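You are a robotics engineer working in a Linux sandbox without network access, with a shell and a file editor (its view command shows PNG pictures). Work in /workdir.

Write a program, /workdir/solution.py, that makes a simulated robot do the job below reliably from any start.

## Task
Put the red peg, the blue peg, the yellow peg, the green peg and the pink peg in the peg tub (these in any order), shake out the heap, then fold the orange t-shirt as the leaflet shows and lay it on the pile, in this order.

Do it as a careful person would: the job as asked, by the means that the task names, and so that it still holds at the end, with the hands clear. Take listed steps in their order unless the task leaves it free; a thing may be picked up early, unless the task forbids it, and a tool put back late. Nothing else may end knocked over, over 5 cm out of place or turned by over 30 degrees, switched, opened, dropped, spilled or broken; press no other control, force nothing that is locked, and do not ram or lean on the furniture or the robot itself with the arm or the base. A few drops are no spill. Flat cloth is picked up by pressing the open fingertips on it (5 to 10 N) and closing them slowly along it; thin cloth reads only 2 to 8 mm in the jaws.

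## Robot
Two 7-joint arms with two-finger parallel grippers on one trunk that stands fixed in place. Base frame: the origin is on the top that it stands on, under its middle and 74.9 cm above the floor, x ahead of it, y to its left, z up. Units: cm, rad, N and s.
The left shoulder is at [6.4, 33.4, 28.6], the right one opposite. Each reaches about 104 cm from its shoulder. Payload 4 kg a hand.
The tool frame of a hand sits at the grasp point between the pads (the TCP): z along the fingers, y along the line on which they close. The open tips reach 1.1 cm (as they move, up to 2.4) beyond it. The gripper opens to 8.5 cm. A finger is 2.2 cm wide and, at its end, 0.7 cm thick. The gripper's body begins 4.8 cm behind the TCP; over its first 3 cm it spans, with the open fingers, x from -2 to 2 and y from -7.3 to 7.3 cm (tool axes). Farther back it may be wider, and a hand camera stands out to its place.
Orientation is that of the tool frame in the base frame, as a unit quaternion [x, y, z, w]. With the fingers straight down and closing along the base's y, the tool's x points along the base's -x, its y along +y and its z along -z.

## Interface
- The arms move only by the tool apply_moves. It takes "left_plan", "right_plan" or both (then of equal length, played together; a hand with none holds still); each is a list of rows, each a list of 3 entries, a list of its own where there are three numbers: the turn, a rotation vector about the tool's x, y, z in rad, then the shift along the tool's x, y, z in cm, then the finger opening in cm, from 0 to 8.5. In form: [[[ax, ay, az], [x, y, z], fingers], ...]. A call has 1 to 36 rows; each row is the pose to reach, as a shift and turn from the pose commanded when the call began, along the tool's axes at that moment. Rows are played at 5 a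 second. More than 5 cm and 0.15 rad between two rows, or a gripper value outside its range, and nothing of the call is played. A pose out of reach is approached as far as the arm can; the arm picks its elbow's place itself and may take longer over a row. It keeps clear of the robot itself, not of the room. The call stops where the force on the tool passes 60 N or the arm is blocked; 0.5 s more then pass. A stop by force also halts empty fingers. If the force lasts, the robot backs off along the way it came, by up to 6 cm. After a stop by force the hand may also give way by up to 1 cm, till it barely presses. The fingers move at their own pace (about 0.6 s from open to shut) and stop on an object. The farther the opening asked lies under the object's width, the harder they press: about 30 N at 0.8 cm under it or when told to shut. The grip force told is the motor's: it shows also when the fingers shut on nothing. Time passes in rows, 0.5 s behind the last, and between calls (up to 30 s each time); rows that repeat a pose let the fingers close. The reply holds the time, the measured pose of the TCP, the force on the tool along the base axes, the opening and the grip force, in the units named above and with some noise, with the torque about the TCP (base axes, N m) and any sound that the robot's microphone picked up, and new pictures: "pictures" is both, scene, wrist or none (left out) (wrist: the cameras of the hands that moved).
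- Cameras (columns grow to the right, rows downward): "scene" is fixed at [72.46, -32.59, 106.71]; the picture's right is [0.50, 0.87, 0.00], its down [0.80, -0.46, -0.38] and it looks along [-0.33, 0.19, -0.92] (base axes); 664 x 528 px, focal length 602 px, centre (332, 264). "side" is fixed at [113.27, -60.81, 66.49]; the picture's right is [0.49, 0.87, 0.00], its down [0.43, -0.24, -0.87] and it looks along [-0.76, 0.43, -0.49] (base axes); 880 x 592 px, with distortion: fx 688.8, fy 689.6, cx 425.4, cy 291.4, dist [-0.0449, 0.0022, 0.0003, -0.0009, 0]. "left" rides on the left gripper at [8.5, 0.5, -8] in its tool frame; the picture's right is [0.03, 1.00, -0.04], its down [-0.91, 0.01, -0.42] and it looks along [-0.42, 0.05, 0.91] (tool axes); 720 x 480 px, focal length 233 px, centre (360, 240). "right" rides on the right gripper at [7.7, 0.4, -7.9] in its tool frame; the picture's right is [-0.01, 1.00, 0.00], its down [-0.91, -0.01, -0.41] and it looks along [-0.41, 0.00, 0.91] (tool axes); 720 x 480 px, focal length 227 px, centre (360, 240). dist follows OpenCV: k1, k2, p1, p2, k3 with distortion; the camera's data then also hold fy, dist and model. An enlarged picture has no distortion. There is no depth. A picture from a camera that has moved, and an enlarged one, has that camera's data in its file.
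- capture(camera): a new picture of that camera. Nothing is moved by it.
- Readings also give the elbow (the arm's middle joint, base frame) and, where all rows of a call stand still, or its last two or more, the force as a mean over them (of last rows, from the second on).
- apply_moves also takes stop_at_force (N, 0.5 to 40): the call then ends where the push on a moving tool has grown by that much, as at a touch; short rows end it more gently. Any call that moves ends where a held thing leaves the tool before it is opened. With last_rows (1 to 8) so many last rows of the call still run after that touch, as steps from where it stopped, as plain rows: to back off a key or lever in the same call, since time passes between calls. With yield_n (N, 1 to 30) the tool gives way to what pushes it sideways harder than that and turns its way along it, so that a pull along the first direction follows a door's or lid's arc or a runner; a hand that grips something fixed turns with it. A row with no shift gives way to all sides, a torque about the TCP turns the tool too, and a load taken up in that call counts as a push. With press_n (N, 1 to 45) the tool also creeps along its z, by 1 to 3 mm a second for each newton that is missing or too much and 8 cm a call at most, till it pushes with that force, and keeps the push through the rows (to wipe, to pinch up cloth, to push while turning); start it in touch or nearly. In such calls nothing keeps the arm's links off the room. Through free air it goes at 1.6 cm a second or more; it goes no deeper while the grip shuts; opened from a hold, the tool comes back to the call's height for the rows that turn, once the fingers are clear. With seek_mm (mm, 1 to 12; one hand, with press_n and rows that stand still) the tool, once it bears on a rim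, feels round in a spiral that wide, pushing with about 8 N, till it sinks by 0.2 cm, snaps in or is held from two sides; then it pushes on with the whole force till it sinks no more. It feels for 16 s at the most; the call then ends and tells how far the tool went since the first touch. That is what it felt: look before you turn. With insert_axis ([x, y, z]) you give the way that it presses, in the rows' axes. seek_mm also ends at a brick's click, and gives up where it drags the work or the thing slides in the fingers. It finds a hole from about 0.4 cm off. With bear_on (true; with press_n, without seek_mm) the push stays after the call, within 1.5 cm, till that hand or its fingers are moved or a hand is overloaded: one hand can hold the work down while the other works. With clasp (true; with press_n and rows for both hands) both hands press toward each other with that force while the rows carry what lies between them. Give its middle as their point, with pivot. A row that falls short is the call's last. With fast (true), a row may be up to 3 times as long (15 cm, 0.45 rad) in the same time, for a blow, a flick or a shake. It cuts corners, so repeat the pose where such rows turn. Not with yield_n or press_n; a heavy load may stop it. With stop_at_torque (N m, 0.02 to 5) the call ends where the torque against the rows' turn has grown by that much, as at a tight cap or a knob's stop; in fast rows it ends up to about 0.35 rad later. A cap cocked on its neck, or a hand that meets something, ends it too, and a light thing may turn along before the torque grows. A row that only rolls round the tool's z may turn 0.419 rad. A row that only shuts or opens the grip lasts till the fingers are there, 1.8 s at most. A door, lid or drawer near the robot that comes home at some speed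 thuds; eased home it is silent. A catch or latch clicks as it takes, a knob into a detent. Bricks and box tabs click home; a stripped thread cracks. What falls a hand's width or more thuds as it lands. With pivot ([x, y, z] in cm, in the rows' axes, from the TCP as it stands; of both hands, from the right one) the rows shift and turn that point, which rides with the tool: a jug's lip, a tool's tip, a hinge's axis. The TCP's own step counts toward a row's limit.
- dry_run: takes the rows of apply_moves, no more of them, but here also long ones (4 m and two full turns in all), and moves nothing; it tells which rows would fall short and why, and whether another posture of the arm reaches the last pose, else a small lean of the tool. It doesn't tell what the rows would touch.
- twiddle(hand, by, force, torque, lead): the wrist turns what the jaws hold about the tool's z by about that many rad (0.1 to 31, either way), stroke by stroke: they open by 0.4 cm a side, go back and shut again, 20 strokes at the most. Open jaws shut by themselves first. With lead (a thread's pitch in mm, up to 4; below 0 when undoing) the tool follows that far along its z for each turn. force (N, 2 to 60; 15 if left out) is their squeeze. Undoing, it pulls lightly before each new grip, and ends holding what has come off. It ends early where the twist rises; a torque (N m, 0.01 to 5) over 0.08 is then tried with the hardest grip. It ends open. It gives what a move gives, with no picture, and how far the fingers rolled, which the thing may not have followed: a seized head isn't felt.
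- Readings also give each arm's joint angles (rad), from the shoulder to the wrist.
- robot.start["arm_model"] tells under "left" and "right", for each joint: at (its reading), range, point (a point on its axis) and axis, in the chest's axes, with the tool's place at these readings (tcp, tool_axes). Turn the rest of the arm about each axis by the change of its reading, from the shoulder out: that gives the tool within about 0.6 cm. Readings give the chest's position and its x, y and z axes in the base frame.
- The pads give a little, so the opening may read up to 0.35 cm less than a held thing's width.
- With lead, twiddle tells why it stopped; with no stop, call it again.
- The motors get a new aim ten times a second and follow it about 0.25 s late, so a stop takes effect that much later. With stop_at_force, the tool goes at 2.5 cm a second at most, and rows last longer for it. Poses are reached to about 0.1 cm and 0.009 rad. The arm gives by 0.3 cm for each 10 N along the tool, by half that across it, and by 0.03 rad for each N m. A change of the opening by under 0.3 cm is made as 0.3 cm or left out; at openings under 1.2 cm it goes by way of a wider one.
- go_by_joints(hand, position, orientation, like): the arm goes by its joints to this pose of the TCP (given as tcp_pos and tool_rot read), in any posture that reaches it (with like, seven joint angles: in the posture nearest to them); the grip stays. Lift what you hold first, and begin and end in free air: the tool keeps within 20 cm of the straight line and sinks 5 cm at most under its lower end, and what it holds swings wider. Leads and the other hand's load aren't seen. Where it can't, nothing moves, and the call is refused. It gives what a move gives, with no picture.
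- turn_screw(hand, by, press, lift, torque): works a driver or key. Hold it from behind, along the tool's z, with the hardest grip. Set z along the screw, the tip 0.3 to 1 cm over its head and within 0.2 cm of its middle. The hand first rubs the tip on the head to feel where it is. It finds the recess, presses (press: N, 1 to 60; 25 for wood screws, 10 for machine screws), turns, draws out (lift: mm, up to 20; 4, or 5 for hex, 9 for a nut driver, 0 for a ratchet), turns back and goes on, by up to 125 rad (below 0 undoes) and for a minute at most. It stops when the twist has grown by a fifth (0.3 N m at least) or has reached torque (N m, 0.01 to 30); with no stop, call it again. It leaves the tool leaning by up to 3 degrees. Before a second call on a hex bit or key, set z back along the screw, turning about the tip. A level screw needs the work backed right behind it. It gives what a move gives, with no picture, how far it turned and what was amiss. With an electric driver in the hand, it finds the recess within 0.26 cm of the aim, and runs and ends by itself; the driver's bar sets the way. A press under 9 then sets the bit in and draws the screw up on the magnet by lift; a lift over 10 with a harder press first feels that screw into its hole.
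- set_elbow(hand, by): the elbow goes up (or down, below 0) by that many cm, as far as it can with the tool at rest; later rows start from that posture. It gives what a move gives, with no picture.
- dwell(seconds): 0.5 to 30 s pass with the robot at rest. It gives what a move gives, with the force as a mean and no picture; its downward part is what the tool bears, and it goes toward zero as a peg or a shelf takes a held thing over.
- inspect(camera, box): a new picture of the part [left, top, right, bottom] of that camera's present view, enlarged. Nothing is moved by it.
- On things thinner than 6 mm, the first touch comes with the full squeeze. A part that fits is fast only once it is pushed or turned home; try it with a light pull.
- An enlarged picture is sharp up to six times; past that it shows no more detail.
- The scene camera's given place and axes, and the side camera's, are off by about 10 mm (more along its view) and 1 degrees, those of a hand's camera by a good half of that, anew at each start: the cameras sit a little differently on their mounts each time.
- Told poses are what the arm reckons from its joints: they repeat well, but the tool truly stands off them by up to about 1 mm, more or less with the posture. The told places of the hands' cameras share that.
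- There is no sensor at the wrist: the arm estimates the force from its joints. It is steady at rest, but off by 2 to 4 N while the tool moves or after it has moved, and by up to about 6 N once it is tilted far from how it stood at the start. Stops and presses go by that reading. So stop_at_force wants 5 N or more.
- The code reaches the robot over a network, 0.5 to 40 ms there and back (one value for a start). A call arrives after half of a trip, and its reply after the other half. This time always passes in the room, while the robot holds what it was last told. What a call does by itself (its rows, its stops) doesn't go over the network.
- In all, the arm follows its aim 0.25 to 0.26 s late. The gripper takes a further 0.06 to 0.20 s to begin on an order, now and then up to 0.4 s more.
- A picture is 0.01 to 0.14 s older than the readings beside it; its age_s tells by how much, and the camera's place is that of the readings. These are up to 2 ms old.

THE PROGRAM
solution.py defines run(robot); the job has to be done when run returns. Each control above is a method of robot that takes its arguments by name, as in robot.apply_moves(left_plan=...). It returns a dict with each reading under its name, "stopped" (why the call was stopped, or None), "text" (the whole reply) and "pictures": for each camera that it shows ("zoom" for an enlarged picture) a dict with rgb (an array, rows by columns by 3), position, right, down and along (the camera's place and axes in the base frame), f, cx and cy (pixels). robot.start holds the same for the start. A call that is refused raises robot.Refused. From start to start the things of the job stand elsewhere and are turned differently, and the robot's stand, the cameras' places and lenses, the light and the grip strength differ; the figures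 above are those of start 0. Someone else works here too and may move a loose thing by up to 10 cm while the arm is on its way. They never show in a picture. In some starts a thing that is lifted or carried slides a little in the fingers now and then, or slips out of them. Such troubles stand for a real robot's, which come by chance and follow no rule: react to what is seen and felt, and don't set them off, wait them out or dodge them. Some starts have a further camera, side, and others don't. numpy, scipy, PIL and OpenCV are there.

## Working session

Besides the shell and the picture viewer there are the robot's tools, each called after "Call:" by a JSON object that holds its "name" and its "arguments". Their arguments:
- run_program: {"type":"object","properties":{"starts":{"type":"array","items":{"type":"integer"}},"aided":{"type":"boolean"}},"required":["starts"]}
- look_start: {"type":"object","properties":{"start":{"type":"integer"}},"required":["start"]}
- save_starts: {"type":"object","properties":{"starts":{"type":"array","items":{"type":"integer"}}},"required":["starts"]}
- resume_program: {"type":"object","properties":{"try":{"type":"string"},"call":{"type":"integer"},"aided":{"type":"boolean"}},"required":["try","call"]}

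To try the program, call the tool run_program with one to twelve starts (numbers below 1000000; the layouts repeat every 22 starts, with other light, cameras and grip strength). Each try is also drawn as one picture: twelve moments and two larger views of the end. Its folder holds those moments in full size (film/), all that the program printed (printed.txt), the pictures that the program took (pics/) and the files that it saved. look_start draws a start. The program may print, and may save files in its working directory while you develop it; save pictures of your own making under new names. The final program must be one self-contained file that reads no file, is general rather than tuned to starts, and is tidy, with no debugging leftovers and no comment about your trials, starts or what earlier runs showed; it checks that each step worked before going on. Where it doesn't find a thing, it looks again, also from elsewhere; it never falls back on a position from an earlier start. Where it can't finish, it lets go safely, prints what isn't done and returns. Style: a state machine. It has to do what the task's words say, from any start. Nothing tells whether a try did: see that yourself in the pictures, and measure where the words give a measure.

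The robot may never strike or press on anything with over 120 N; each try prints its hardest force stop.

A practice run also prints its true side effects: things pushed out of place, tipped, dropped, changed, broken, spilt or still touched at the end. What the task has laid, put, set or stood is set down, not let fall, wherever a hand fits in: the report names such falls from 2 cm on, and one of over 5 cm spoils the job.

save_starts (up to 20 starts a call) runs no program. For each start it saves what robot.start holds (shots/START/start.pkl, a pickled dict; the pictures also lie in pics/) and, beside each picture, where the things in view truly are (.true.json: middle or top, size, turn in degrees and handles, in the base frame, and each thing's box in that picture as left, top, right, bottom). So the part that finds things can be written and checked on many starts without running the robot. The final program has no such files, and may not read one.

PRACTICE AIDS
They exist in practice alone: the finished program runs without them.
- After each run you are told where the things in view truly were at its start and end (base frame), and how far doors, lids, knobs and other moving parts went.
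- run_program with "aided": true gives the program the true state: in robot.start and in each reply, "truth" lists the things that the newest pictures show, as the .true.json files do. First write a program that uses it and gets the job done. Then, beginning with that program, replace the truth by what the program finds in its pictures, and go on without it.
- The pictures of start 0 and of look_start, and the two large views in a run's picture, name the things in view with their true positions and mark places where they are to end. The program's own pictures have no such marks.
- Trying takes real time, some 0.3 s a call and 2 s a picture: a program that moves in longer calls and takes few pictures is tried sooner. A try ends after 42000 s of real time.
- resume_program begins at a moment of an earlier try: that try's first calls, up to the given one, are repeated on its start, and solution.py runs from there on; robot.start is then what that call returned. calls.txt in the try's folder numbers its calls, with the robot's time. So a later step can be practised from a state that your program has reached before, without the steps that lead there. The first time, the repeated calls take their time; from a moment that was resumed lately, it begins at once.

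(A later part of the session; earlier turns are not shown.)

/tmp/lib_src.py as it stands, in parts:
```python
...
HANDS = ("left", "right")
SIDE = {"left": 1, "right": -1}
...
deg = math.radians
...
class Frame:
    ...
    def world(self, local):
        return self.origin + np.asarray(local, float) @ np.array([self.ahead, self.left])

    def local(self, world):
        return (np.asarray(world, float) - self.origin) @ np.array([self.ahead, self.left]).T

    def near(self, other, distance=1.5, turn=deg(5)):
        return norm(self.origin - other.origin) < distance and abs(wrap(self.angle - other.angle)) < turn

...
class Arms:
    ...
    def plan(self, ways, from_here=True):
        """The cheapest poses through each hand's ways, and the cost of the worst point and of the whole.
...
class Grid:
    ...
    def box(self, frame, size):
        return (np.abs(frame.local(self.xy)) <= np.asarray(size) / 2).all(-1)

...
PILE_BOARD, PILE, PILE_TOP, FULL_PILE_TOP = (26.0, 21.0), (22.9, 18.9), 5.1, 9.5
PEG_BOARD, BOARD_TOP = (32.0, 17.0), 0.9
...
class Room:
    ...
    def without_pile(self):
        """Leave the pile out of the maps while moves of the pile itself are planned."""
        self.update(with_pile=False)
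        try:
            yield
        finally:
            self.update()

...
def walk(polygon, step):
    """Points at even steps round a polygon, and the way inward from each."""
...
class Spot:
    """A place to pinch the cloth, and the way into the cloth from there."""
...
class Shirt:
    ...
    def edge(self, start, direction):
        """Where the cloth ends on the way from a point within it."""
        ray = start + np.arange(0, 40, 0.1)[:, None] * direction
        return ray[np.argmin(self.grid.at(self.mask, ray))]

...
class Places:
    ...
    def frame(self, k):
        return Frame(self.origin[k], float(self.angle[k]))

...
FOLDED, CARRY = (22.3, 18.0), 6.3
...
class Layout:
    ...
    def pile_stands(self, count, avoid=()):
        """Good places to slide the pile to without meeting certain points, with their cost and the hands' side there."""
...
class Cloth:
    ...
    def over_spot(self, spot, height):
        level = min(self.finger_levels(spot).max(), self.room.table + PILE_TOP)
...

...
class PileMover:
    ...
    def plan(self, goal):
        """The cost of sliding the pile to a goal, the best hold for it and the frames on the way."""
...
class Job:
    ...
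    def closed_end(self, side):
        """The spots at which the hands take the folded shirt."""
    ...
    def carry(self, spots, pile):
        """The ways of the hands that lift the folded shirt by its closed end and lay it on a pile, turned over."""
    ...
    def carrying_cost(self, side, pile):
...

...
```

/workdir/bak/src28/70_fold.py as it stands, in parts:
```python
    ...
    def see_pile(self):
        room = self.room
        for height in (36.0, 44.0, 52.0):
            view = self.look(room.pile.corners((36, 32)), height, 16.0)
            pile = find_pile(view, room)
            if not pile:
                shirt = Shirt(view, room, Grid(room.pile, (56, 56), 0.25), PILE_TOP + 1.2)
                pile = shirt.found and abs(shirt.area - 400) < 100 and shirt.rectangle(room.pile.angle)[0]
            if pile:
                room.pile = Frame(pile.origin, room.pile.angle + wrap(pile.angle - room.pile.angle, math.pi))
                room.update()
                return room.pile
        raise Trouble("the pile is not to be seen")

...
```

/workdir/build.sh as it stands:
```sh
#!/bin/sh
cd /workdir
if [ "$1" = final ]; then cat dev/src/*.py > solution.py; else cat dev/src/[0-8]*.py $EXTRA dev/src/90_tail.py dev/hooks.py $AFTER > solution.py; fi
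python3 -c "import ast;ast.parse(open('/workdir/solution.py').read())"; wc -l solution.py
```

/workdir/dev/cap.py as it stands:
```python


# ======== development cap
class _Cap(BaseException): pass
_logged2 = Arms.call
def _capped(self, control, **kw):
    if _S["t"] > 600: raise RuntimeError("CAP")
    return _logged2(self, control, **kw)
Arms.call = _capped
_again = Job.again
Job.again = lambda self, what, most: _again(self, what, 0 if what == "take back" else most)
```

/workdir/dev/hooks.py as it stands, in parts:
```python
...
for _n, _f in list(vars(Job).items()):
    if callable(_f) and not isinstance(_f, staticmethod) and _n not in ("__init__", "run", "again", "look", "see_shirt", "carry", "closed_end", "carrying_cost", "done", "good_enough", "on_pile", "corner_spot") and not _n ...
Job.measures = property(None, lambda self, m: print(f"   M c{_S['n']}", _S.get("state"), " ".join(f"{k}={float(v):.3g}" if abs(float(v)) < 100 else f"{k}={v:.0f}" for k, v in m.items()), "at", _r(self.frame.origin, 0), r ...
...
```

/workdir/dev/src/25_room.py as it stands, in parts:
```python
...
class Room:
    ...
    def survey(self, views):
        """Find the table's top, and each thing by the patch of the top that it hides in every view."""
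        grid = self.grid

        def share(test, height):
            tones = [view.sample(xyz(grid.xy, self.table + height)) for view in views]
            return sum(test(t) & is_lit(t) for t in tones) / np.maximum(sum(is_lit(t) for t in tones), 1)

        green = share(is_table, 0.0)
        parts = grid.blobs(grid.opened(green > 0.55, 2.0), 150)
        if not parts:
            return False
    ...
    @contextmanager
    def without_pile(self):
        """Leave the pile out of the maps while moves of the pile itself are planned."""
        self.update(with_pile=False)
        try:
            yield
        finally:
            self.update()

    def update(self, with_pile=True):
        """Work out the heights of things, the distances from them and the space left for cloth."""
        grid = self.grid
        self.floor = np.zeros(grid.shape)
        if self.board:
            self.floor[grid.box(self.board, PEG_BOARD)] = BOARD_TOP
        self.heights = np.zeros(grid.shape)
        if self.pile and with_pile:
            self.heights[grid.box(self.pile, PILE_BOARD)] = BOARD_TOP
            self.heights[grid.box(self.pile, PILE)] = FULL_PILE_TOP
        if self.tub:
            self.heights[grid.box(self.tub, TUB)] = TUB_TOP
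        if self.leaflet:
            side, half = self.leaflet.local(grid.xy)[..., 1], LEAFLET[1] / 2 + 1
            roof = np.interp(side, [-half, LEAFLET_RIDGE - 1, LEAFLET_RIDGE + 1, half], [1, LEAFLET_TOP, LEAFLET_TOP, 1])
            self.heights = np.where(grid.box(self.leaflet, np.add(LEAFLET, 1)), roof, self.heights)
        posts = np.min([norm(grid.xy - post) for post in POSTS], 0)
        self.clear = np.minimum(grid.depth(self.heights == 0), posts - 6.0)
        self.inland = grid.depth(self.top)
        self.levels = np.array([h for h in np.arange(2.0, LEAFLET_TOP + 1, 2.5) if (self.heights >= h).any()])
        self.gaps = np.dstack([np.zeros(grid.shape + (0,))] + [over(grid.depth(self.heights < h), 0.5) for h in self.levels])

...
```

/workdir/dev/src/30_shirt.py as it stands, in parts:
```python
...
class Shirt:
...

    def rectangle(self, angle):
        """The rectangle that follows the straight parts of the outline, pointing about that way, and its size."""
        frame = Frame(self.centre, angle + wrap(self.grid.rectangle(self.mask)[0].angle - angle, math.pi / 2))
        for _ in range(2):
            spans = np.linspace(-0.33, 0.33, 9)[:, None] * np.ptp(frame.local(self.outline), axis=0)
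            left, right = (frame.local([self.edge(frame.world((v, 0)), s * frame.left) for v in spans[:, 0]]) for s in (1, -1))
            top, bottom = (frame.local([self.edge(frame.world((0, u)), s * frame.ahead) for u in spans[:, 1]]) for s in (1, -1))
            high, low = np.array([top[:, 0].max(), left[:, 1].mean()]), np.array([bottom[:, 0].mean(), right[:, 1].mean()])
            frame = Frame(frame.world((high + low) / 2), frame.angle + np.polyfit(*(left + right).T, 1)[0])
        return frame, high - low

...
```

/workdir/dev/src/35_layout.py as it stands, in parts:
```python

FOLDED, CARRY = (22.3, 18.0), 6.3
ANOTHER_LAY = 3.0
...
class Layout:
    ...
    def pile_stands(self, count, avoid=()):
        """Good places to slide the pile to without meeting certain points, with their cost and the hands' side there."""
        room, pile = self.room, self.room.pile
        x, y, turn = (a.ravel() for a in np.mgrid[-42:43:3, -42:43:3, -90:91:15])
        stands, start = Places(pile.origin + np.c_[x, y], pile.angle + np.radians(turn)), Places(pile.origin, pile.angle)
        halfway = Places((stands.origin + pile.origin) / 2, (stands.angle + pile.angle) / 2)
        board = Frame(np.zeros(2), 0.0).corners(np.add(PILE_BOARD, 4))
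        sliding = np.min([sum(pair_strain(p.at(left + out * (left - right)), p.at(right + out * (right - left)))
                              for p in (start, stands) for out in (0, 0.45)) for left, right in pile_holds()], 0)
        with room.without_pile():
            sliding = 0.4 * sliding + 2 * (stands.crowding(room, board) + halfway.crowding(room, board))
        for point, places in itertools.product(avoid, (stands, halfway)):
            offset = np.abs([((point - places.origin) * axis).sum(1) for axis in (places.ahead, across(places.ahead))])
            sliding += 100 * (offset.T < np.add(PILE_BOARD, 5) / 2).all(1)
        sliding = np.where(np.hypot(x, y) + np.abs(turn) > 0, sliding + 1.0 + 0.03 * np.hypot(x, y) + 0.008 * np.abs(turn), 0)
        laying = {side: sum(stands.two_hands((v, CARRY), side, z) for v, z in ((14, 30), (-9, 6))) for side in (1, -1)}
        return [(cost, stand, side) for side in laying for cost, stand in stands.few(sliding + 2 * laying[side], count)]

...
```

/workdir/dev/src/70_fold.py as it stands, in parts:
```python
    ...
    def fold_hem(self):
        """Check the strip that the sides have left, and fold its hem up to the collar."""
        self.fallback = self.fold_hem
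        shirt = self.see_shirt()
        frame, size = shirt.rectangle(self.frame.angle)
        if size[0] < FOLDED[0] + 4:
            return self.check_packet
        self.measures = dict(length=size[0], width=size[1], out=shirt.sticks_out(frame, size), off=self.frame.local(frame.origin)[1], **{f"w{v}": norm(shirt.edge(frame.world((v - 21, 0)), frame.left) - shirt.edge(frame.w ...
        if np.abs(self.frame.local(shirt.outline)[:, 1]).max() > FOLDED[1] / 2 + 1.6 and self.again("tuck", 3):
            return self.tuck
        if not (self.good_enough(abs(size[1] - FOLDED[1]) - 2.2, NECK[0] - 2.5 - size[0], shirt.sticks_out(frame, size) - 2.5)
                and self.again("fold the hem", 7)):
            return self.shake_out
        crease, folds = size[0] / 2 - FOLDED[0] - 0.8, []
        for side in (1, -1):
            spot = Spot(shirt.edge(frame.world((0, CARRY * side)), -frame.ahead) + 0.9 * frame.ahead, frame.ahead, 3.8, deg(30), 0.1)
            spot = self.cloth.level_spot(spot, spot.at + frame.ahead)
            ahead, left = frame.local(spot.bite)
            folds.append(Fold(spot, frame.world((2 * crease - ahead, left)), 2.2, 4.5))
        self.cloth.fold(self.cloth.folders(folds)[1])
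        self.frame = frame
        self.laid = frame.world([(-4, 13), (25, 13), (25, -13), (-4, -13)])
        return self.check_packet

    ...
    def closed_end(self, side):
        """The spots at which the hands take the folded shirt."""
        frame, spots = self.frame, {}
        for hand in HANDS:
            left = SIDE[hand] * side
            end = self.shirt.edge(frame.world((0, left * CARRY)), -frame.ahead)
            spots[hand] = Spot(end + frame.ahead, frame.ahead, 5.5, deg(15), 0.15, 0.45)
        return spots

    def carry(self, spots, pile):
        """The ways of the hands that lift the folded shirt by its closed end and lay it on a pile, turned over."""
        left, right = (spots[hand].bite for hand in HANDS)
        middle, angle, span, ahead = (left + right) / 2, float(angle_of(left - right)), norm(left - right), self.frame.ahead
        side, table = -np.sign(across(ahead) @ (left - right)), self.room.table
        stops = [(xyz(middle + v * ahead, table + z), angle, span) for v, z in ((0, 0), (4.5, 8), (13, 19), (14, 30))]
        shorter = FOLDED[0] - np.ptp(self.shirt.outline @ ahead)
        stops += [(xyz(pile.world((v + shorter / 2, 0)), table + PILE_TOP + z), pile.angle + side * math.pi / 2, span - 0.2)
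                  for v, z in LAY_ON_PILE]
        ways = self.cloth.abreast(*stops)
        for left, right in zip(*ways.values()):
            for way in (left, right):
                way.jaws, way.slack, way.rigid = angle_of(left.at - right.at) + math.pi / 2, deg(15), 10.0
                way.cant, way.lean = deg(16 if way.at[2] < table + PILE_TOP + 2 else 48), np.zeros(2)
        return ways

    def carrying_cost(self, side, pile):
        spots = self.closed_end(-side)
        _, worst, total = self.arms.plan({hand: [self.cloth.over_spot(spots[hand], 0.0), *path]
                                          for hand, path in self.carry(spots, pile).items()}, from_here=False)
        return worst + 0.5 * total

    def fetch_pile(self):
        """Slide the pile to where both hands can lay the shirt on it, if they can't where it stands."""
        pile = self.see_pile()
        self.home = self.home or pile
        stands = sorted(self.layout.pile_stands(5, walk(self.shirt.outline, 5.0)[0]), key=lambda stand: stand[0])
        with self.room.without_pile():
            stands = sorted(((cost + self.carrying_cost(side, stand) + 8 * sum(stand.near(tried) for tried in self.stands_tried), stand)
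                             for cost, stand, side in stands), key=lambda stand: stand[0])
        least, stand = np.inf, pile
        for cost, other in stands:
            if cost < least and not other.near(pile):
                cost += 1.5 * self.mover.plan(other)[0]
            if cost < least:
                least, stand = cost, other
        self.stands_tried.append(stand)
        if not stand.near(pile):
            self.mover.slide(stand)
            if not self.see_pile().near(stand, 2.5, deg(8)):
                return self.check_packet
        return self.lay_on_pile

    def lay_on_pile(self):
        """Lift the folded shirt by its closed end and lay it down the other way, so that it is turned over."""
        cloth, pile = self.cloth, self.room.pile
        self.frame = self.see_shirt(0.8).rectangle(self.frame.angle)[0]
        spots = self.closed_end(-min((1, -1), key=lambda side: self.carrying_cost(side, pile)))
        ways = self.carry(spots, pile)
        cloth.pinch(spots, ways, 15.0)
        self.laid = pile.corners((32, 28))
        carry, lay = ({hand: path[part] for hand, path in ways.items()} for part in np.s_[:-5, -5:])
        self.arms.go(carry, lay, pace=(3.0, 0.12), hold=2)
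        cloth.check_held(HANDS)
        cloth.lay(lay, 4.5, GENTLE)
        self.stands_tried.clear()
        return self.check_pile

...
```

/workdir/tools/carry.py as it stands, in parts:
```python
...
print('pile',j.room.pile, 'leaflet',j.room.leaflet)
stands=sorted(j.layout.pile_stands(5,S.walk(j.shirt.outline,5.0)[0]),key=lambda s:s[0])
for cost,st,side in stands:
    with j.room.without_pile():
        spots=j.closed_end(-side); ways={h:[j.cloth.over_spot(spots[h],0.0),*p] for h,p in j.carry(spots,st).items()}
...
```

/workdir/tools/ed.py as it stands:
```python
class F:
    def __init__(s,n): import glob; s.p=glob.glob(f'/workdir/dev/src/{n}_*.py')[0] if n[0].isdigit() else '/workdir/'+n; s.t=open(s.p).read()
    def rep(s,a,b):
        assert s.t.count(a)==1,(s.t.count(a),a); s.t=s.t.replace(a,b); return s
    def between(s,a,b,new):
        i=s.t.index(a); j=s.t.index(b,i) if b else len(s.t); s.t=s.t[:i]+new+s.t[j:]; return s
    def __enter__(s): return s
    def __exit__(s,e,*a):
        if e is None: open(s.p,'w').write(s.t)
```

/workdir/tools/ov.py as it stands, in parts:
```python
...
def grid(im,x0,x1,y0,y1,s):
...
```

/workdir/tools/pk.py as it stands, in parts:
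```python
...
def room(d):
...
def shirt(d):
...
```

```bash
cd /workdir && python3 - <<'E'
import sys; sys.path.insert(0,'tools')
from ed import F
with F('30') as f:
    f.rep('''    def rectangle(self, angle):''','''    def rear_corner(self, frame, side):
        """The point of the edge behind a frame that lies a finger's width in from its left (1) or right (-1) end."""
        rear = frame.local(self.edge(frame.origin, -frame.ahead))[0]
        half = side * frame.local(self.edge(frame.world((rear + 3.5, 0)), side * frame.left))[1]
        return self.edge(frame.world((rear + 3.5, side * np.clip(half - 1.7, 5.8, 7.6))), -frame.ahead)

    def rectangle(self, angle):''')
with F('35') as f:
    f.rep("FOLDED, CARRY = (22.3, 18.0), 6.3","FOLDED, CARRY = (22.3, 18.0), 6.8")
    f.rep("0.008 * np.abs(turn)","0.025 * np.abs(turn)")
with F('70') as f:
    f.rep("Spot(shirt.edge(frame.world((0, CARRY * side)), -frame.ahead) + 0.9","Spot(shirt.rear_corner(frame, side) + 0.9")
    f.between("        frame, spots = self.frame, {}\n","    def carry(",'''        return {hand: Spot(self.shirt.rear_corner(self.frame, SIDE[hand] * side) + self.frame.ahead, self.frame.ahead,
                           5.5, deg(15), 0.15, 0.45) for hand in HANDS}

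''')
    f.rep("pile_stands(5,","pile_stands(7,")
    f.rep('''            stands = sorted(((cost + self.carrying_cost(side, stand) + 8 * sum(stand.near(tried) for tried in self.stands_tried), stand)
                             for cost, stand, side in stands), key=lambda stand: stand[0])''','''            stands = sorted(((cost + min(self.carrying_cost(side, stand) for side in (1, -1))
                              + 8 * sum(stand.near(tried) for tried in self.stands_tried), stand)
                             for cost, stand, _ in stands), key=lambda stand: stand[0])''')
    f.rep("stands = sorted(self.layout.pile_stands(7, walk(self.shirt.outline, 5.0)[0]), key=lambda stand: stand[0])","stands = self.layout.pile_stands(7, walk(self.shirt.outline, 5.0)[0])")
    f.rep("worst + 0.5 * total","worst + 0.3 * total")
E
cd tools; (timeout 550 python3 dry.py 0 2 3 4 5 6 7 > /tmp/a.txt 2>&1 &  timeout 550 python3 dry.py 8 9 10 11 12 13 15 18 21 > /tmp/b.txt 2>&1; wait); cat /tmp/a.txt /tmp/b.txt
```

```text
0 side  1 bench 8.3 [48.  8.] 290 hem 1 shou 3 side 1 hem 6 pile 2 [74.  1.] 112 pile 4 pile 2 sim 137 cpu 25
0 side -1 bench 12.0 [60. 10.] 270 hem 3 shou 3 side 1 hem 5 pile 2 [80.  4.] 112 pile 5 pile 2 sim 135 cpu 24
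2 side  1 bench 15.9 [54. 10.] 260 hem 1 shou 1 side 0 hem 1 pile 1 [70. -1.] 36 pile 5 pile 1 sim 133 cpu 26
2 side -1 bench 14.4 [60.  8.] 250 hem 1 shou 1 side 2 hem 1 pile 1 [70. -1.] 111 pile 6 pile 1 sim 134 cpu 25
3 side  1 bench 9.5 [46.  8.] 290 hem 2 shou 3 side 1 hem 4 pile 2 [76. -9.] 111 pile 6 pile 2 sim 134 cpu 25
3 side -1 bench 13.8 [50.  6.] 280 hem 1 shou 3 side 0 hem 2 pile 2 [76. -9.] 111 pile 6 pile 2 sim 135 cpu 24
4 side  1 bench 9.5 [48.  6.] 280 hem 1 shou 3 side 1 hem 2 pile 3 [74. -9.] 108 pile 5 pile 3 sim 139 cpu 25
4 side -1 bench 8.4 [72. -2.] 210 hem 2 shou 1 side 3 hem 2 pile 3 [71. -6.] 33 pile 6 pile 3 sim 138 cpu 25
5 side  1 bench 11.3 [48.  8.] 280 hem 1 shou 2 side 0 hem 2 pile 2 [78. -6.] 32 pile 3 pile 2 sim 136 cpu 24
5 side -1 bench 14.3 [ 78. -18.] 170 hem 4 shou 1 side 2 hem 3 pile 2 [78. -6.] 31 pile 10 pile 5 sim 136 cpu 33
6 side  1 bench 14.6 [44.  8.] 280 hem 3 shou 2 side 1 hem 3 pile 2 [ 75. -10.] 72 pile 3 pile 1 sim 135 cpu 28
6 side -1 bench 14.3 [ 52. -36.] 90 hem 3 shou 1 side 1 hem 3 pile 2 [ 79. -19.] 42 pile 11 pile 2 sim 138 cpu 31
7 side  1 bench 10.9 [48.  6.] 280 hem 1 shou 3 side 0 hem 2 pile 1 [ 81. -13.] 58 pile 4 pile 1 sim 137 cpu 26
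7 side -1 bench 15.1 [52.  4.] 270 hem 1 shou 3 side 0 hem 2 pile 1 [ 78. -13.] 73 pile 4 pile 1 sim 135 cpu 26
/workdir/view/a.png (640, 1550, 3)
8 side  1 bench 9.3 [48. 12.] 290 hem 1 shou 2 side 2 hem 5 pile 2 [68.  7.] 168 pile 21 pile 2 sim 135 cpu 24
8 side -1 bench 11.3 [56. 14.] 270 hem 1 shou 2 side 1 hem 4 pile 2 [77.  1.] 123 pile 9 pile 2 sim 132 cpu 25
9 side  1 bench 6.5 [44. 10.] 290 hem 1 shou 2 side 1 hem 4 pile 2 [74.  1.] 37 pile 3 pile 2 sim 140 cpu 26
9 side -1 bench 9.8 [52. 12.] 270 hem 1 shou 2 side 0 hem 3 pile 2 [74. -2.] 127 pile 17 pile 2 sim 134 cpu 25
10 side  1 bench 15.3 [44. 16.] 280 hem 2 shou 2 side 2 hem 3 pile 1 [71.  0.] 121 pile 8 pile 1 sim 134 cpu 25
10 side -1 bench 14.6 [58.  8.] 250 hem 1 shou 1 side 3 hem 2 pile 1 [68.  4.] 106 pile 3 pile 1 sim 134 cpu 26
11 side  1 bench 9.0 [50.  8.] 280 hem 1 shou 3 side 1 hem 2 pile 2 [76.  0.] 100 pile 3 pile 2 sim 135 cpu 24
11 side -1 bench 11.1 [54. 12.] 270 hem 1 shou 2 side 0 hem 3 pile 2 [76. -3.] 115 pile 7 pile 2 sim 133 cpu 24
12 side  1 bench 11.6 [50.  8.] 280 hem 1 shou 3 side 1 hem 2 pile 1 [75. -5.] 106 pile 8 pile 1 sim 133 cpu 24
12 side -1 bench 15.1 [54.  6.] 270 hem 1 shou 3 side 1 hem 2 pile 4 [75. -2.] 31 pile 3 pile 6 sim 138 cpu 26
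13 side  1 bench 7.4 [46.  8.] 290 hem 1 shou 3 side 1 hem 3 pile 2 [75. -5.] 113 pile 4 pile 2 sim 135 cpu 27
13 side -1 bench 8.6 [74. -2.] 210 hem 1 shou 1 side 3 hem 1 pile 2 [75. -4.] 38 pile 3 pile 3 sim 138 cpu 25
15 side  1 bench 11.3 [44. 10.] 300 hem 2 shou 2 side 1 hem 5 pile 2 [78. -1.] 124 pile 11 pile 3 sim 138 cpu 27
15 side -1 bench 12.9 [64.  8.] 260 hem 1 shou 1 side 2 hem 5 pile 3 [78.  2.] 110 pile 4 pile 3 sim 139 cpu 29
18 side  1 bench 10.8 [46.  8.] 280 hem 1 shou 2 side 1 hem 2 pile 1 [71. -5.] 116 pile 6 pile 1 sim 131 cpu 19
18 side -1 bench 13.7 [50.  8.] 270 hem 1 shou 3 side 1 hem 1 pile 1 [71. -5.] 116 pile 6 pile 1 sim 132 cpu 16
21 side  1 bench 0.8 [30. -8.] 0 hem 1 shou 0 side 1 hem 1 pile 0 [57. 18.] 182 pile 4 pile 1 sim 129 cpu 22
21 side -1 bench 6.8 [ 48. -28.] 90 hem 2 shou 1 side 2 hem 2 pile 0 [57. 30.] 182 pile 3 pile 0 sim 105 cpu 20
/workdir/view/a.png (640, 1550, 3)
```

```bash
cd /workdir && python3 - <<'E'
import sys; sys.path.insert(0,'tools')
from ed import F
with F('25') as f:
    f.between("    def without_pile(self):","        grid = self.grid\n        self.floor",'''    def pile_at(self, frame):
        """Plan as if the pile stood in that frame, or were not there if it is None."""
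        self._map(frame)
        try:
            yield
        finally:
            self.update()

    def update(self):
        self._map(self.pile)

    def _map(self, pile):
        """Work out the heights of things, the distances from them and the space left for cloth."""
''')
    f.rep('''        if self.pile and with_pile:
            self.heights[grid.box(self.pile, PILE_BOARD)] = BOARD_TOP
            self.heights[grid.box(self.pile, PILE)]''','''        if pile:
            self.heights[grid.box(pile, PILE_BOARD)] = BOARD_TOP
            self.heights[grid.box(pile, PILE)]''')
with F('35') as f: f.rep("without_pile()","pile_at(None)")
with F('40') as f: f.t=f.t.replace("without_pile()","pile_at(None)")
with F('70') as f:
    f.between("    def carrying_cost","    def fetch_pile",'''    def carrying(self, pile):
        """The cost of laying the folded shirt on the pile in that frame, and the hands' side there."""
        choices = []
        with self.room.pile_at(pile):
            for side in (1, -1):
                spots = self.closed_end(-side)
                _, worst, total = self.arms.plan({hand: [self.cloth.over_spot(spots[hand], 0.0), *path]
                                                  for hand, path in self.carry(spots, pile).items()}, from_here=False)
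                choices.append((worst + 0.3 * total, side))
        return min(choices)

''')
    f.between("        stands = self.layout.pile_stands(7","        least, stand = np.inf",'''        stands = sorted(((cost + self.carrying(stand)[0] + 8 * sum(stand.near(tried) for tried in self.stands_tried), stand)
                         for cost, stand, _ in self.layout.pile_stands(7, walk(self.shirt.outline, 5.0)[0])),
                        key=lambda stand: stand[0])
''')
    f.rep("-min((1, -1), key=lambda side: self.carrying_cost(side, pile))","-self.carrying(pile)[1]")
with F('dev/hooks.py') as f: f.rep('"carrying_cost"','"carrying"')
E
cd tools; (timeout 550 python3 dry.py 0 5 15 10 > /tmp/a.txt 2>&1 &  timeout 550 python3 dry.py 8 9 12 > /tmp/b.txt 2>&1; wait); cat /tmp/a.txt /tmp/b.txt; cd ..; sed -i 's/> 600/> 540/' dev/cap.py; AFTER="dev/cap.py dev/hang.py" ./build.sh
```

```text
0 side  1 bench 8.3 [48.  8.] 290 hem 1 shou 3 side 1 hem 6 pile 2 [74.  1.] 112 pile 4 pile 2 sim 137 cpu 28
0 side -1 bench 12.0 [60. 10.] 270 hem 3 shou 3 side 1 hem 5 pile 2 [80.  4.] 112 pile 5 pile 2 sim 135 cpu 27
5 side  1 bench 11.3 [48.  8.] 280 hem 1 shou 2 side 0 hem 2 pile 2 [ 80. -15.] 46 pile 3 pile 2 sim 134 cpu 26
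5 side -1 bench 14.3 [ 78. -18.] 170 hem 4 shou 1 side 2 hem 3 pile 2 [ 77. -12.] 61 pile 3 pile 2 sim 134 cpu 33
10 side  1 bench 15.3 [44. 16.] 280 hem 2 shou 2 side 2 hem 3 pile 1 [77. -5.] 61 pile 3 pile 1 sim 131 cpu 26
10 side -1 bench 14.6 [58.  8.] 250 hem 1 shou 1 side 3 hem 2 pile 1 [68.  4.] 106 pile 3 pile 1 sim 134 cpu 25
15 side  1 bench 11.3 [44. 10.] 300 hem 2 shou 2 side 1 hem 5 pile 2 [78.  5.] 110 pile 5 pile 3 sim 139 cpu 18
15 side -1 bench 12.9 [64.  8.] 260 hem 1 shou 1 side 2 hem 5 pile 3 [78.  2.] 110 pile 4 pile 3 sim 139 cpu 20
/workdir/view/a.png (320, 1240, 3)
8 side  1 bench 9.3 [48. 12.] 290 hem 1 shou 2 side 2 hem 5 pile 2 [74.  4.] 123 pile 13 pile 2 sim 133 cpu 28
8 side -1 bench 11.3 [56. 14.] 270 hem 1 shou 2 side 1 hem 4 pile 2 [83. -7.] 63 pile 4 pile 3 sim 135 cpu 28
9 side  1 bench 6.5 [44. 10.] 290 hem 1 shou 2 side 1 hem 4 pile 2 [77.  1.] 112 pile 4 pile 2 sim 134 cpu 29
9 side -1 bench 9.8 [52. 12.] 270 hem 1 shou 2 side 0 hem 3 pile 2 [ 77. -14.] 82 pile 3 pile 2 sim 135 cpu 27
12 side  1 bench 11.6 [50.  8.] 280 hem 1 shou 3 side 1 hem 2 pile 2 [78. -5.] 32 pile 3 pile 2 sim 137 cpu 25
12 side -1 bench 15.1 [54.  6.] 270 hem 1 shou 3 side 1 hem 2 pile 2 [78. -5.] 46 pile 3 pile 2 sim 136 cpu 25
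/workdir/view/a.png (320, 930, 3)
2177 solution.py
```

Call:
{"name": "run_program", "arguments": {"starts": [0,2,3,4,5,6,7,8,9,10,11,21], "aided": true}}

```text
start 0: the program ran to its end; ended at 447 s after 238 calls; force stops 0; side effects: none; picture: runs/030_start0/film.png
truly, at the start (base frame, cm): red peg middle [23.7, -23.7, 0.6], turned 100.0 degrees; peg tub inside top [27.8, -11.7, 0.4], turned 6.0 degrees; blue peg middle [15.6, -24.2, -0.3], turned -77.0 degrees; yellow peg middle [34.5, -22.8, 0.6], turned 97.0 degrees; green peg middle [16.5, -35.7, -0.3], turned 150.0 degrees; pink peg middle [33.1, -36.8, 0.6], turned 125.0 degrees; orange t-shirt middle [62.1, -2.2, 2.3], its own corners (two of the hem, then the upper outer ends) [[66.6, -8.8, -0.7], [62.1, -3.0, -0.7], [68.0, 7.1, -0.8], [58.3, -10.8, -0.8]], the middle of its top edge [59.8, 6.2, -0.4], 21% lying open; peg tub middle [27.8, -11.7, 1.8], turned 6.0 degrees; folding leaflet middle [51.6, 24.7, 12.4], turned 7.0 degrees; peg board middle [28.9, -21.6, -0.4], turned 6.0 degrees
truly, at the end (base frame, cm): red peg middle [25.8, -12.0, 1.2], turned 98.0 degrees; peg tub inside top [27.8, -11.7, 0.4], turned 6.0 degrees; blue peg middle [24.3, -12.0, 1.0], turned -85.0 degrees; yellow peg middle [31.8, -11.2, 1.0], turned 94.0 degrees; green peg middle [29.9, -11.6, 1.0], turned 99.0 degrees; pink peg middle [28.1, -11.8, 1.0], turned 100.0 degrees; orange t-shirt middle [95.0, -13.0, 5.6], its own corners (two of the hem, then the upper outer ends) [[85.7, -9.2, 5.0], [97.0, -3.4, 4.6], [98.8, -7.9, 5.8], [90.2, -12.1, 6.0]], the middle of its top edge [90.1, -2.8, 4.3], 29% lying open; folding leaflet middle [51.7, 25.6, 12.4], turned 6.0 degrees

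start 2: the program ran to its end; ended at 408 s after 225 calls; force stops 0; side effects: none; picture: runs/030_start2/film.png
truly, at the start (base frame, cm): red peg middle [21.2, -16.1, 1.2], turned 96.0 degrees; peg tub inside top [26.3, -4.5, 1.0], turned 2.0 degrees; blue peg middle [26.6, -15.7, 1.2], turned 90.0 degrees; yellow peg middle [12.3, -22.4, 0.3], turned -63.0 degrees; green peg middle [23.3, -25.8, 1.2], turned 86.0 degrees; pink peg middle [29.2, -30.4, 1.2], turned -139.0 degrees; orange t-shirt middle [53.8, 4.0, 2.9], its own corners (two of the hem, then the upper outer ends) [[56.1, -3.6, -0.2], [53.6, 3.3, -0.2], [62.3, 11.1, -0.2], [47.6, -3.1, -0.2]], the middle of its top edge [54.1, 12.7, 0.2], 21% lying open; folding leaflet middle [42.3, 27.5, 13.0], turned 6.0 degrees; peg tub middle [26.3, -4.5, 2.4], turned 2.0 degrees
truly, at the end (base frame, cm): red peg middle [22.8, -4.7, 1.6], turned 91.0 degrees; peg tub inside top [26.3, -4.5, 1.0], turned 2.0 degrees; blue peg middle [29.7, -4.4, 1.6], turned 89.0 degrees; yellow peg middle [26.3, -4.4, 1.6], turned -90.0 degrees; green peg middle [24.6, -4.3, 1.6], turned 88.0 degrees; pink peg middle [28.3, -4.1, 1.8], turned -87.0 degrees; orange t-shirt middle [84.3, -13.8, 6.2], its own corners (two of the hem, then the upper outer ends) [[83.5, -5.3, 5.9], [90.7, -8.1, 5.4], [91.8, -7.7, 5.8], [79.5, -10.3, 6.7]], the middle of its top edge [86.5, -2.6, 4.9], 28% lying open; folding leaflet middle [42.3, 27.5, 13.0], turned 6.0 degrees

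start 3: the program ran to its end; ended at 431 s after 233 calls; force stops 0; side effects: none; picture: runs/030_start3/film.png
truly, at the start (base frame, cm): red peg middle [23.1, -24.8, 0.9], turned 99.0 degrees; peg tub inside top [27.5, -12.9, 0.7], turned 5.0 degrees; blue peg middle [15.6, -30.9, 0.0], turned 156.0 degrees; yellow peg middle [33.9, -24.1, 0.9], turned 96.0 degrees; green peg middle [25.8, -34.3, 0.9], turned 89.0 degrees; pink peg middle [18.1, -38.7, 0.2], turned 62.0 degrees; orange t-shirt middle [59.0, -1.0, 2.6], its own corners (two of the hem, then the upper outer ends) [[59.5, -8.9, -0.4], [58.6, -1.7, -0.4], [68.8, 4.0, -0.5], [51.3, -6.5, -0.5]], the middle of its top edge [61.2, 7.4, -0.1], 21% lying open; folding leaflet middle [59.0, 23.3, 12.7], turned 0.0 degrees; peg tub middle [27.5, -12.9, 2.1], turned 5.0 degrees
truly, at the end (base frame, cm): red peg middle [31.1, -12.6, 1.3], turned 94.0 degrees; peg tub inside top [27.5, -12.9, 0.7], turned 5.0 degrees; blue peg middle [27.5, -13.0, 1.3], turned 98.0 degrees; yellow peg middle [23.8, -13.3, 1.3], turned 97.0 degrees; green peg middle [29.1, -12.7, 1.3], turned 93.0 degrees; pink peg middle [25.5, -13.3, 1.3], turned -83.0 degrees; orange t-shirt middle [94.8, -15.0, 5.8], its own corners (two of the hem, then the upper outer ends) [[87.4, -7.8, 5.7], [95.2, -6.1, 5.8], [97.6, -8.5, 5.9], [88.8, -15.1, 5.7]], the middle of its top edge [88.2, -4.9, 4.6], 27% lying open; folding leaflet middle [59.2, 24.7, 12.7], turned -1.0 degrees

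start 4: the program ran to its end; ended at 467 s after 246 calls; force stops 0; side effects: none; picture: runs/030_start4/film.png
truly, at the start (base frame, cm): red peg middle [17.7, -20.1, 1.2], turned 91.0 degrees; peg tub inside top [23.7, -8.9, 1.0], turned -3.0 degrees; blue peg middle [23.1, -20.1, 1.2], turned 85.0 degrees; yellow peg middle [28.5, -21.0, 1.2], turned 88.0 degrees; green peg middle [10.7, -18.5, 0.3], turned 103.0 degrees; pink peg middle [27.5, -34.4, 1.2], turned -128.0 degrees; orange t-shirt middle [63.2, -1.9, 2.9], its own corners (two of the hem, then the upper outer ends) [[63.6, -9.8, -0.2], [62.9, -2.6, -0.2], [73.1, 2.9, -0.2], [55.5, -7.3, -0.2]], the middle of its top edge [65.6, 6.4, 0.2], 21% lying open; peg tub middle [23.7, -8.9, 2.4], turned -3.0 degrees; folding leaflet middle [65.9, 23.3, 12.9], turned 3.0 degrees
truly, at the end (base frame, cm): red peg middle [18.1, -8.5, 1.6], turned 101.0 degrees; peg tub inside top [21.7, -8.1, 1.0], turned 7.0 degrees; blue peg middle [25.4, -7.7, 1.6], turned 97.0 degrees; yellow peg middle [21.8, -8.1, 1.6], turned 95.0 degrees; green peg middle [23.3, -7.6, 1.8], turned 94.0 degrees; pink peg middle [20.0, -8.3, 1.6], turned -82.0 degrees; orange t-shirt middle [91.2, -25.7, 6.2], its own corners (two of the hem, then the upper outer ends) [[92.8, -17.7, 5.1], [98.0, -20.8, 5.3], [98.8, -24.3, 7.0], [86.3, -19.3, 6.6]], the middle of its top edge [95.1, -15.1, 4.9], 27% lying open; folding leaflet middle [66.0, 23.9, 12.9], turned 2.0 degrees

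start 5: the program ran to its end; ended at 495 s after 277 calls; force stops 0; side effects: none; picture: runs/030_start5/film.png
truly, at the start (base frame, cm): red peg middle [22.6, -22.3, 1.4], turned 101.0 degrees; peg tub inside top [26.7, -10.3, 1.2], turned 7.0 degrees; blue peg middle [15.4, -22.2, 0.5], turned 114.0 degrees; yellow peg middle [33.4, -21.4, 1.4], turned 98.0 degrees; green peg middle [20.4, -36.3, 1.2], turned -26.0 degrees; pink peg middle [32.4, -30.8, 1.4], turned 104.0 degrees; orange t-shirt middle [56.9, 0.5, 3.0], its own corners (two of the hem, then the upper outer ends) [[58.6, -7.3, 0.0], [56.6, -0.3, 0.0], [65.8, 6.9, 0.0], [50.1, -6.2, 0.0]], the middle of its top edge [57.7, 9.1, 0.4], 21% lying open; peg tub middle [26.7, -10.3, 2.6], turned 7.0 degrees; peg board middle [27.8, -20.2, 0.3], turned 7.0 degrees
truly, at the end (base frame, cm): red peg middle [25.1, -7.9, 1.9], turned 104.0 degrees; peg tub inside top [26.2, -7.5, 1.2], turned 11.0 degrees; blue peg middle [23.0, -8.2, 1.8], turned 103.0 degrees; yellow peg middle [30.2, -6.7, 1.8], turned 99.0 degrees; green peg middle [28.3, -6.8, 1.9], turned 93.0 degrees; pink peg middle [26.4, -7.5, 1.8], turned 102.0 degrees; orange t-shirt middle [91.5, -9.7, 6.3], its own corners (two of the hem, then the upper outer ends) [[88.6, -2.1, 6.5], [97.2, -4.5, 6.4], [95.8, -2.2, 6.6], [83.0, -4.6, 3.7]], the middle of its top edge [92.4, 1.9, 5.3], 28% lying open; folding leaflet middle [61.1, 25.6, 13.1], turned 1.0 degrees

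start 6: the program ran to its end; ended at 444 s after 249 calls; force stops 0; side effects: none; picture: runs/030_start6/film.png
truly, at the start (base frame, cm): red peg middle [18.6, -22.6, 1.5], turned 96.0 degrees; peg tub inside top [23.5, -10.9, 1.3], turned 2.0 degrees; blue peg middle [29.8, -37.3, 1.4], turned 75.0 degrees; yellow peg middle [29.4, -22.5, 1.5], turned 93.0 degrees; green peg middle [14.8, -38.2, 1.2], turned -119.0 degrees; pink peg middle [11.4, -14.6, 0.6], turned 75.0 degrees; orange t-shirt middle [59.3, -3.8, 3.1], its own corners (two of the hem, then the upper outer ends) [[63.1, -10.8, 0.1], [59.3, -4.5, 0.1], [66.2, 4.9, 0.1], [54.7, -12.0, 0.1]], the middle of its top edge [57.9, 4.8, 0.5], 21% lying open; folding leaflet middle [65.6, 23.1, 13.2], turned 6.0 degrees; peg tub middle [23.5, -10.9, 2.7], turned 2.0 degrees; peg board middle [24.0, -20.9, 0.4], turned 2.0 degrees; folded cream t-shirt middle [84.6, -21.7, 4.0], turned -19.0 degrees
truly, at the end (base frame, cm): red peg middle [20.0, -11.3, 1.9], turned 94.0 degrees; peg tub inside top [23.5, -11.2, 1.3], turned 2.0 degrees; blue peg middle [21.9, -11.4, 2.1], turned 97.0 degrees; yellow peg middle [23.4, -11.4, 1.9], turned 93.0 degrees; green peg middle [25.3, -10.7, 1.9], turned -87.0 degrees; pink peg middle [27.0, -11.0, 1.9], turned 93.0 degrees; orange t-shirt middle [84.1, -22.9, 6.4], its own corners (two of the hem, then the upper outer ends) [[81.7, -13.1, 6.1], [90.2, -16.2, 6.0], [86.6, -20.2, 5.8], [78.7, -17.4, 6.3]], the middle of its top edge [87.0, -12.9, 5.2], 27% lying open; folding leaflet middle [65.6, 23.1, 13.2], turned 6.0 degrees

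start 7: the program ran to its end; ended at 457 s after 248 calls; force stops 0; side effects: none; picture: runs/030_start7/film.png
truly, at the start (base frame, cm): red peg middle [26.6, -38.3, 1.4], turned -149.0 degrees; peg tub inside top [26.9, -13.6, 1.2], turned 0.0 degrees; blue peg middle [26.9, -24.8, 1.4], turned 88.0 degrees; yellow peg middle [33.2, -39.1, 1.4], turned -34.0 degrees; green peg middle [16.3, -39.7, 0.7], turned -42.0 degrees; pink peg middle [13.8, -21.7, 0.5], turned 66.0 degrees; orange t-shirt middle [59.7, -5.2, 3.1], its own corners (two of the hem, then the upper outer ends) [[61.4, -12.9, 0.0], [59.4, -5.9, 0.0], [68.6, 1.3, 0.0], [53.0, -11.9, 0.0]], the middle of its top edge [60.5, 3.5, 0.4], 20% lying open; peg tub middle [26.9, -13.6, 2.6], turned 0.0 degrees; folding leaflet middle [62.5, 20.6, 13.2], turned 3.0 degrees
truly, at the end (base frame, cm): red peg middle [23.5, -13.7, 1.8], turned -90.0 degrees; peg tub inside top [26.9, -13.6, 1.2], turned 0.0 degrees; blue peg middle [30.4, -13.3, 1.8], turned 90.0 degrees; yellow peg middle [26.8, -13.5, 1.8], turned -89.0 degrees; green peg middle [28.3, -13.5, 2.0], turned -84.0 degrees; pink peg middle [25.2, -13.2, 1.8], turned 91.0 degrees; orange t-shirt middle [89.3, -20.7, 6.5], its own corners (two of the hem, then the upper outer ends) [[82.1, -15.3, 5.1], [92.2, -13.3, 5.4], [93.6, -12.7, 7.4], [83.8, -20.9, 6.8]], the middle of its top edge [85.2, -9.8, 5.1], 27% lying open; folding leaflet middle [62.6, 22.6, 13.2], turned 1.0 degrees

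start 8: the program ran to its end; ended at 424 s after 239 calls; force stops 0; side effects: none; picture: runs/030_start8/film.png
truly, at the start (base frame, cm): red peg middle [23.0, -15.8, 1.5], turned 100.0 degrees; peg tub inside top [27.1, -3.7, 1.3], turned 6.0 degrees; blue peg middle [16.7, -19.8, 0.6], turned -81.0 degrees; yellow peg middle [33.8, -14.9, 1.5], turned 97.0 degrees; green peg middle [32.3, -28.1, 1.5], turned 32.0 degrees; pink peg middle [17.2, -29.5, 0.6], turned -76.0 degrees; orange t-shirt middle [64.5, 9.2, 3.1], its own corners (two of the hem, then the upper outer ends) [[66.7, 1.6, 0.1], [64.3, 8.5, 0.1], [73.1, 16.2, 0.1], [58.2, 2.2, 0.1]], the middle of its top edge [64.9, 17.9, 0.5], 21% lying open; folding leaflet middle [51.0, 32.4, 13.2], turned 0.0 degrees; peg tub middle [27.1, -3.7, 2.7], turned 6.0 degrees; peg board middle [28.2, -13.7, 0.4], turned 6.0 degrees
truly, at the end (base frame, cm): red peg middle [30.5, -3.1, 1.9], turned 96.0 degrees; peg tub inside top [27.1, -3.7, 1.3], turned 6.0 degrees; blue peg middle [23.6, -3.9, 1.9], turned -83.0 degrees; yellow peg middle [25.2, -3.6, 1.9], turned 99.0 degrees; green peg middle [27.1, -3.8, 1.9], turned 96.0 degrees; pink peg middle [28.7, -3.4, 1.9], turned -84.0 degrees; orange t-shirt middle [93.9, -9.2, 6.5], its own corners (two of the hem, then the upper outer ends) [[86.8, -3.9, 5.9], [94.7, 0.5, 5.7], [98.8, 1.9, 5.7], [86.0, -11.0, 6.6]], the middle of its top edge [85.5, -1.0, 5.2], 28% lying open; folding leaflet middle [51.0, 32.4, 13.2], turned 0.0 degrees

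start 9: the program ran to its end; ended at 541 s after 294 calls; force stops 0; side effects: none; picture: runs/030_start9/film.png
truly, at the start (base frame, cm): red peg middle [18.4, -21.3, 0.9], turned 95.0 degrees; peg tub inside top [23.5, -9.7, 0.7], turned 1.0 degrees; blue peg middle [23.8, -20.9, 0.9], turned 89.0 degrees; yellow peg middle [8.2, -12.1, 0.0], turned -116.0 degrees; green peg middle [9.9, -23.0, 0.0], turned 136.0 degrees; pink peg middle [27.4, -30.6, 0.9], turned 98.0 degrees; orange t-shirt middle [54.4, 3.8, 2.6], its own corners (two of the hem, then the upper outer ends) [[56.3, -3.9, -0.4], [54.1, 3.1, -0.4], [63.2, 10.5, -0.5], [47.8, -3.0, -0.5]], the middle of its top edge [55.1, 12.5, -0.1], 20% lying open; peg tub middle [23.5, -9.7, 2.1], turned 1.0 degrees; folding leaflet middle [47.9, 28.4, 12.7], turned 2.0 degrees; peg board middle [23.8, -19.7, -0.1], turned 1.0 degrees
truly, at the end (base frame, cm): red peg middle [20.2, -9.5, 1.3], turned 91.0 degrees; peg tub inside top [23.5, -9.7, 0.7], turned 1.0 degrees; blue peg middle [27.4, -9.4, 1.3], turned 84.0 degrees; yellow peg middle [23.7, -9.8, 1.3], turned -88.0 degrees; green peg middle [25.4, -10.1, 1.3], turned 92.0 degrees; pink peg middle [22.3, -9.5, 1.5], turned 90.0 degrees; orange t-shirt middle [51.2, -17.5, 0.9], its own corners (two of the hem, then the upper outer ends) [[50.4, -27.4, 0.2], [52.2, -27.0, -0.2], [58.1, -20.4, 1.4], [47.9, -21.7, 0.9]], the middle of its top edge [51.5, -28.5, -0.4], 24% lying open; folded cream t-shirt middle [88.5, -8.3, 3.4], turned 35.0 degrees; folded blue t-shirt middle [89.6, -8.0, 1.3], turned 33.0 degrees; pile board middle [89.0, -8.1, -0.1], turned 34.0 degrees; folding leaflet middle [47.9, 28.4, 12.7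], turned 2.0 degrees

start 10: the program ran to its end; ended at 442 s after 243 calls; force stops 0; side effects: none; picture: runs/030_start10/film.png
truly, at the start (base frame, cm): red peg middle [20.1, -18.7, 1.4], turned 104.0 degrees; peg tub inside top [23.5, -6.4, 1.2], turned 10.0 degrees; blue peg middle [10.1, -9.7, 0.5], turned -104.0 degrees; yellow peg middle [30.8, -17.1, 1.4], turned 101.0 degrees; green peg middle [21.6, -33.1, 1.4], turned 119.0 degrees; pink peg middle [29.7, -31.3, 1.4], turned 44.0 degrees; orange t-shirt middle [57.7, 4.0, 3.1], its own corners (two of the hem, then the upper outer ends) [[61.0, -3.2, 0.0], [57.6, 3.3, 0.0], [65.2, 12.1, 0.0], [52.5, -3.8, 0.0]], the middle of its top edge [56.9, 12.7, 0.4], 20% lying open; folding leaflet middle [43.8, 28.2, 13.2], turned 5.0 degrees; peg tub middle [23.5, -6.4, 2.6], turned 10.0 degrees; peg board middle [25.2, -16.3, 0.4], turned 10.0 degrees
truly, at the end (base frame, cm): red peg middle [27.0, -6.0, 1.8], turned 101.0 degrees; peg tub inside top [23.5, -6.4, 1.2], turned 10.0 degrees; blue peg middle [23.5, -6.5, 1.8], turned -79.0 degrees; yellow peg middle [20.1, -7.3, 1.8], turned 101.0 degrees; green peg middle [21.8, -6.7, 1.8], turned 98.0 degrees; pink peg middle [25.0, -5.8, 1.8], turned 103.0 degrees; orange t-shirt middle [81.4, -12.1, 6.3], its own corners (two of the hem, then the upper outer ends) [[73.5, -2.2, 3.7], [88.0, -5.7, 5.4], [87.6, -4.6, 5.6], [73.8, -10.2, 6.7]], the middle of its top edge [82.7, -0.5, 5.1], 29% lying open; folding leaflet middle [43.5, 29.3, 13.2], turned 6.0 degrees

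start 11: the program ran to its end; ended at 431 s after 227 calls; force stops 0; side effects: none; picture: runs/030_start11/film.png
truly, at the start (base frame, cm): red peg middle [13.2, -18.8, 0.5], turned 103.0 degrees; peg tub inside top [24.8, -9.1, 1.2], turned 3.0 degrees; blue peg middle [25.3, -20.2, 1.4], turned 91.0 degrees; yellow peg middle [30.7, -20.6, 1.4], turned 94.0 degrees; green peg middle [22.2, -30.4, 1.4], turned 87.0 degrees; pink peg middle [30.3, -33.7, 1.4], turned -150.0 degrees; orange t-shirt middle [61.8, 0.4, 3.0], its own corners (two of the hem, then the upper outer ends) [[62.8, -7.5, 0.0], [61.5, -0.3, 0.0], [71.3, 6.0, 0.0], [54.5, -5.6, 0.0]], the middle of its top edge [63.5, 8.9, 0.4], 21% lying open; folding leaflet middle [58.7, 27.9, 13.1], turned -3.0 degrees; peg tub middle [24.8, -9.1, 2.6], turned 3.0 degrees; peg board middle [25.2, -19.0, 0.3], turned 3.0 degrees
truly, at the end (base frame, cm): red peg middle [24.7, -9.1, 1.8], turned 91.0 degrees; peg tub inside top [24.8, -9.1, 1.2], turned 3.0 degrees; blue peg middle [28.6, -8.9, 1.8], turned 93.0 degrees; yellow peg middle [21.4, -9.3, 1.8], turned 93.0 degrees; green peg middle [26.9, -9.1, 1.9], turned 90.0 degrees; pink peg middle [23.1, -9.4, 1.8], turned -90.0 degrees; orange t-shirt middle [91.8, -18.9, 6.5], its own corners (two of the hem, then the upper outer ends) [[85.5, -12.5, 5.7], [93.4, -11.0, 6.0], [96.7, -12.4, 7.2], [86.1, -19.1, 6.0]], the middle of its top edge [86.7, -9.6, 5.1], 25% lying open; folding leaflet middle [58.7, 27.9, 13.1], turned -3.0 degrees

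start 21: the program ran to its end; ended at 454 s after 259 calls; force stops 0; side effects: none; picture: runs/030_start21/film.png
truly, at the start (base frame, cm): red peg middle [53.8, -44.3, 1.1], turned 178.0 degrees; peg tub inside top [42.9, -37.7, 0.9], turned 84.0 degrees; blue peg middle [54.1, -38.9, 1.1], turned 172.0 degrees; yellow peg middle [51.3, -52.3, 0.2], turned 130.0 degrees; green peg middle [69.0, -36.5, 1.1], turned 72.0 degrees; pink peg middle [64.8, -53.6, 0.2], turned 45.0 degrees; orange t-shirt middle [37.7, -8.3, 2.8], its own corners (two of the hem, then the upper outer ends) [[45.6, -8.1, -0.2], [38.3, -8.7, -0.2], [33.1, 1.7, -0.3], [42.9, -16.2, -0.3]], the middle of its top edge [29.4, -5.8, 0.2], 21% lying open; peg tub middle [42.9, -37.7, 2.3], turned 84.0 degrees; peg board middle [52.9, -38.7, 0.1], turned 84.0 degrees; folding leaflet middle [16.3, 0.2, 12.9], turned 83.0 degrees
truly, at the end (base frame, cm): red peg middle [42.8, -41.3, 1.5], turned 174.0 degrees; peg tub inside top [42.9, -37.7, 0.9], turned 84.0 degrees; blue peg middle [43.5, -34.4, 1.5], turned 174.0 degrees; yellow peg middle [43.2, -38.2, 1.5], turned -7.0 degrees; green peg middle [43.4, -36.4, 1.9], turned -5.0 degrees; pink peg middle [43.1, -39.9, 1.7], turned -8.0 degrees; orange t-shirt middle [59.4, 29.9, 6.1], its own corners (two of the hem, then the upper outer ends) [[51.8, 24.8, 5.0], [51.0, 33.2, 5.9], [52.5, 37.7, 6.0], [57.8, 26.2, 7.1]], the middle of its top edge [47.4, 29.8, 4.9], 27% lying open; peg tub middle [42.9, -37.7, 2.3], turned 84.0 degrees; peg board middle [52.9, -38.7, 0.1], turned 84.0 degrees; folded cream t-shirt middle [57.1, 29.6, 3.7], turned 92.0 degrees; folded blue t-shirt middle [56.9, 29.9, 1.5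], turned 89.0 degrees; pile board middle [57.2, 30.1, 0.1], turned 91.0 degrees
```

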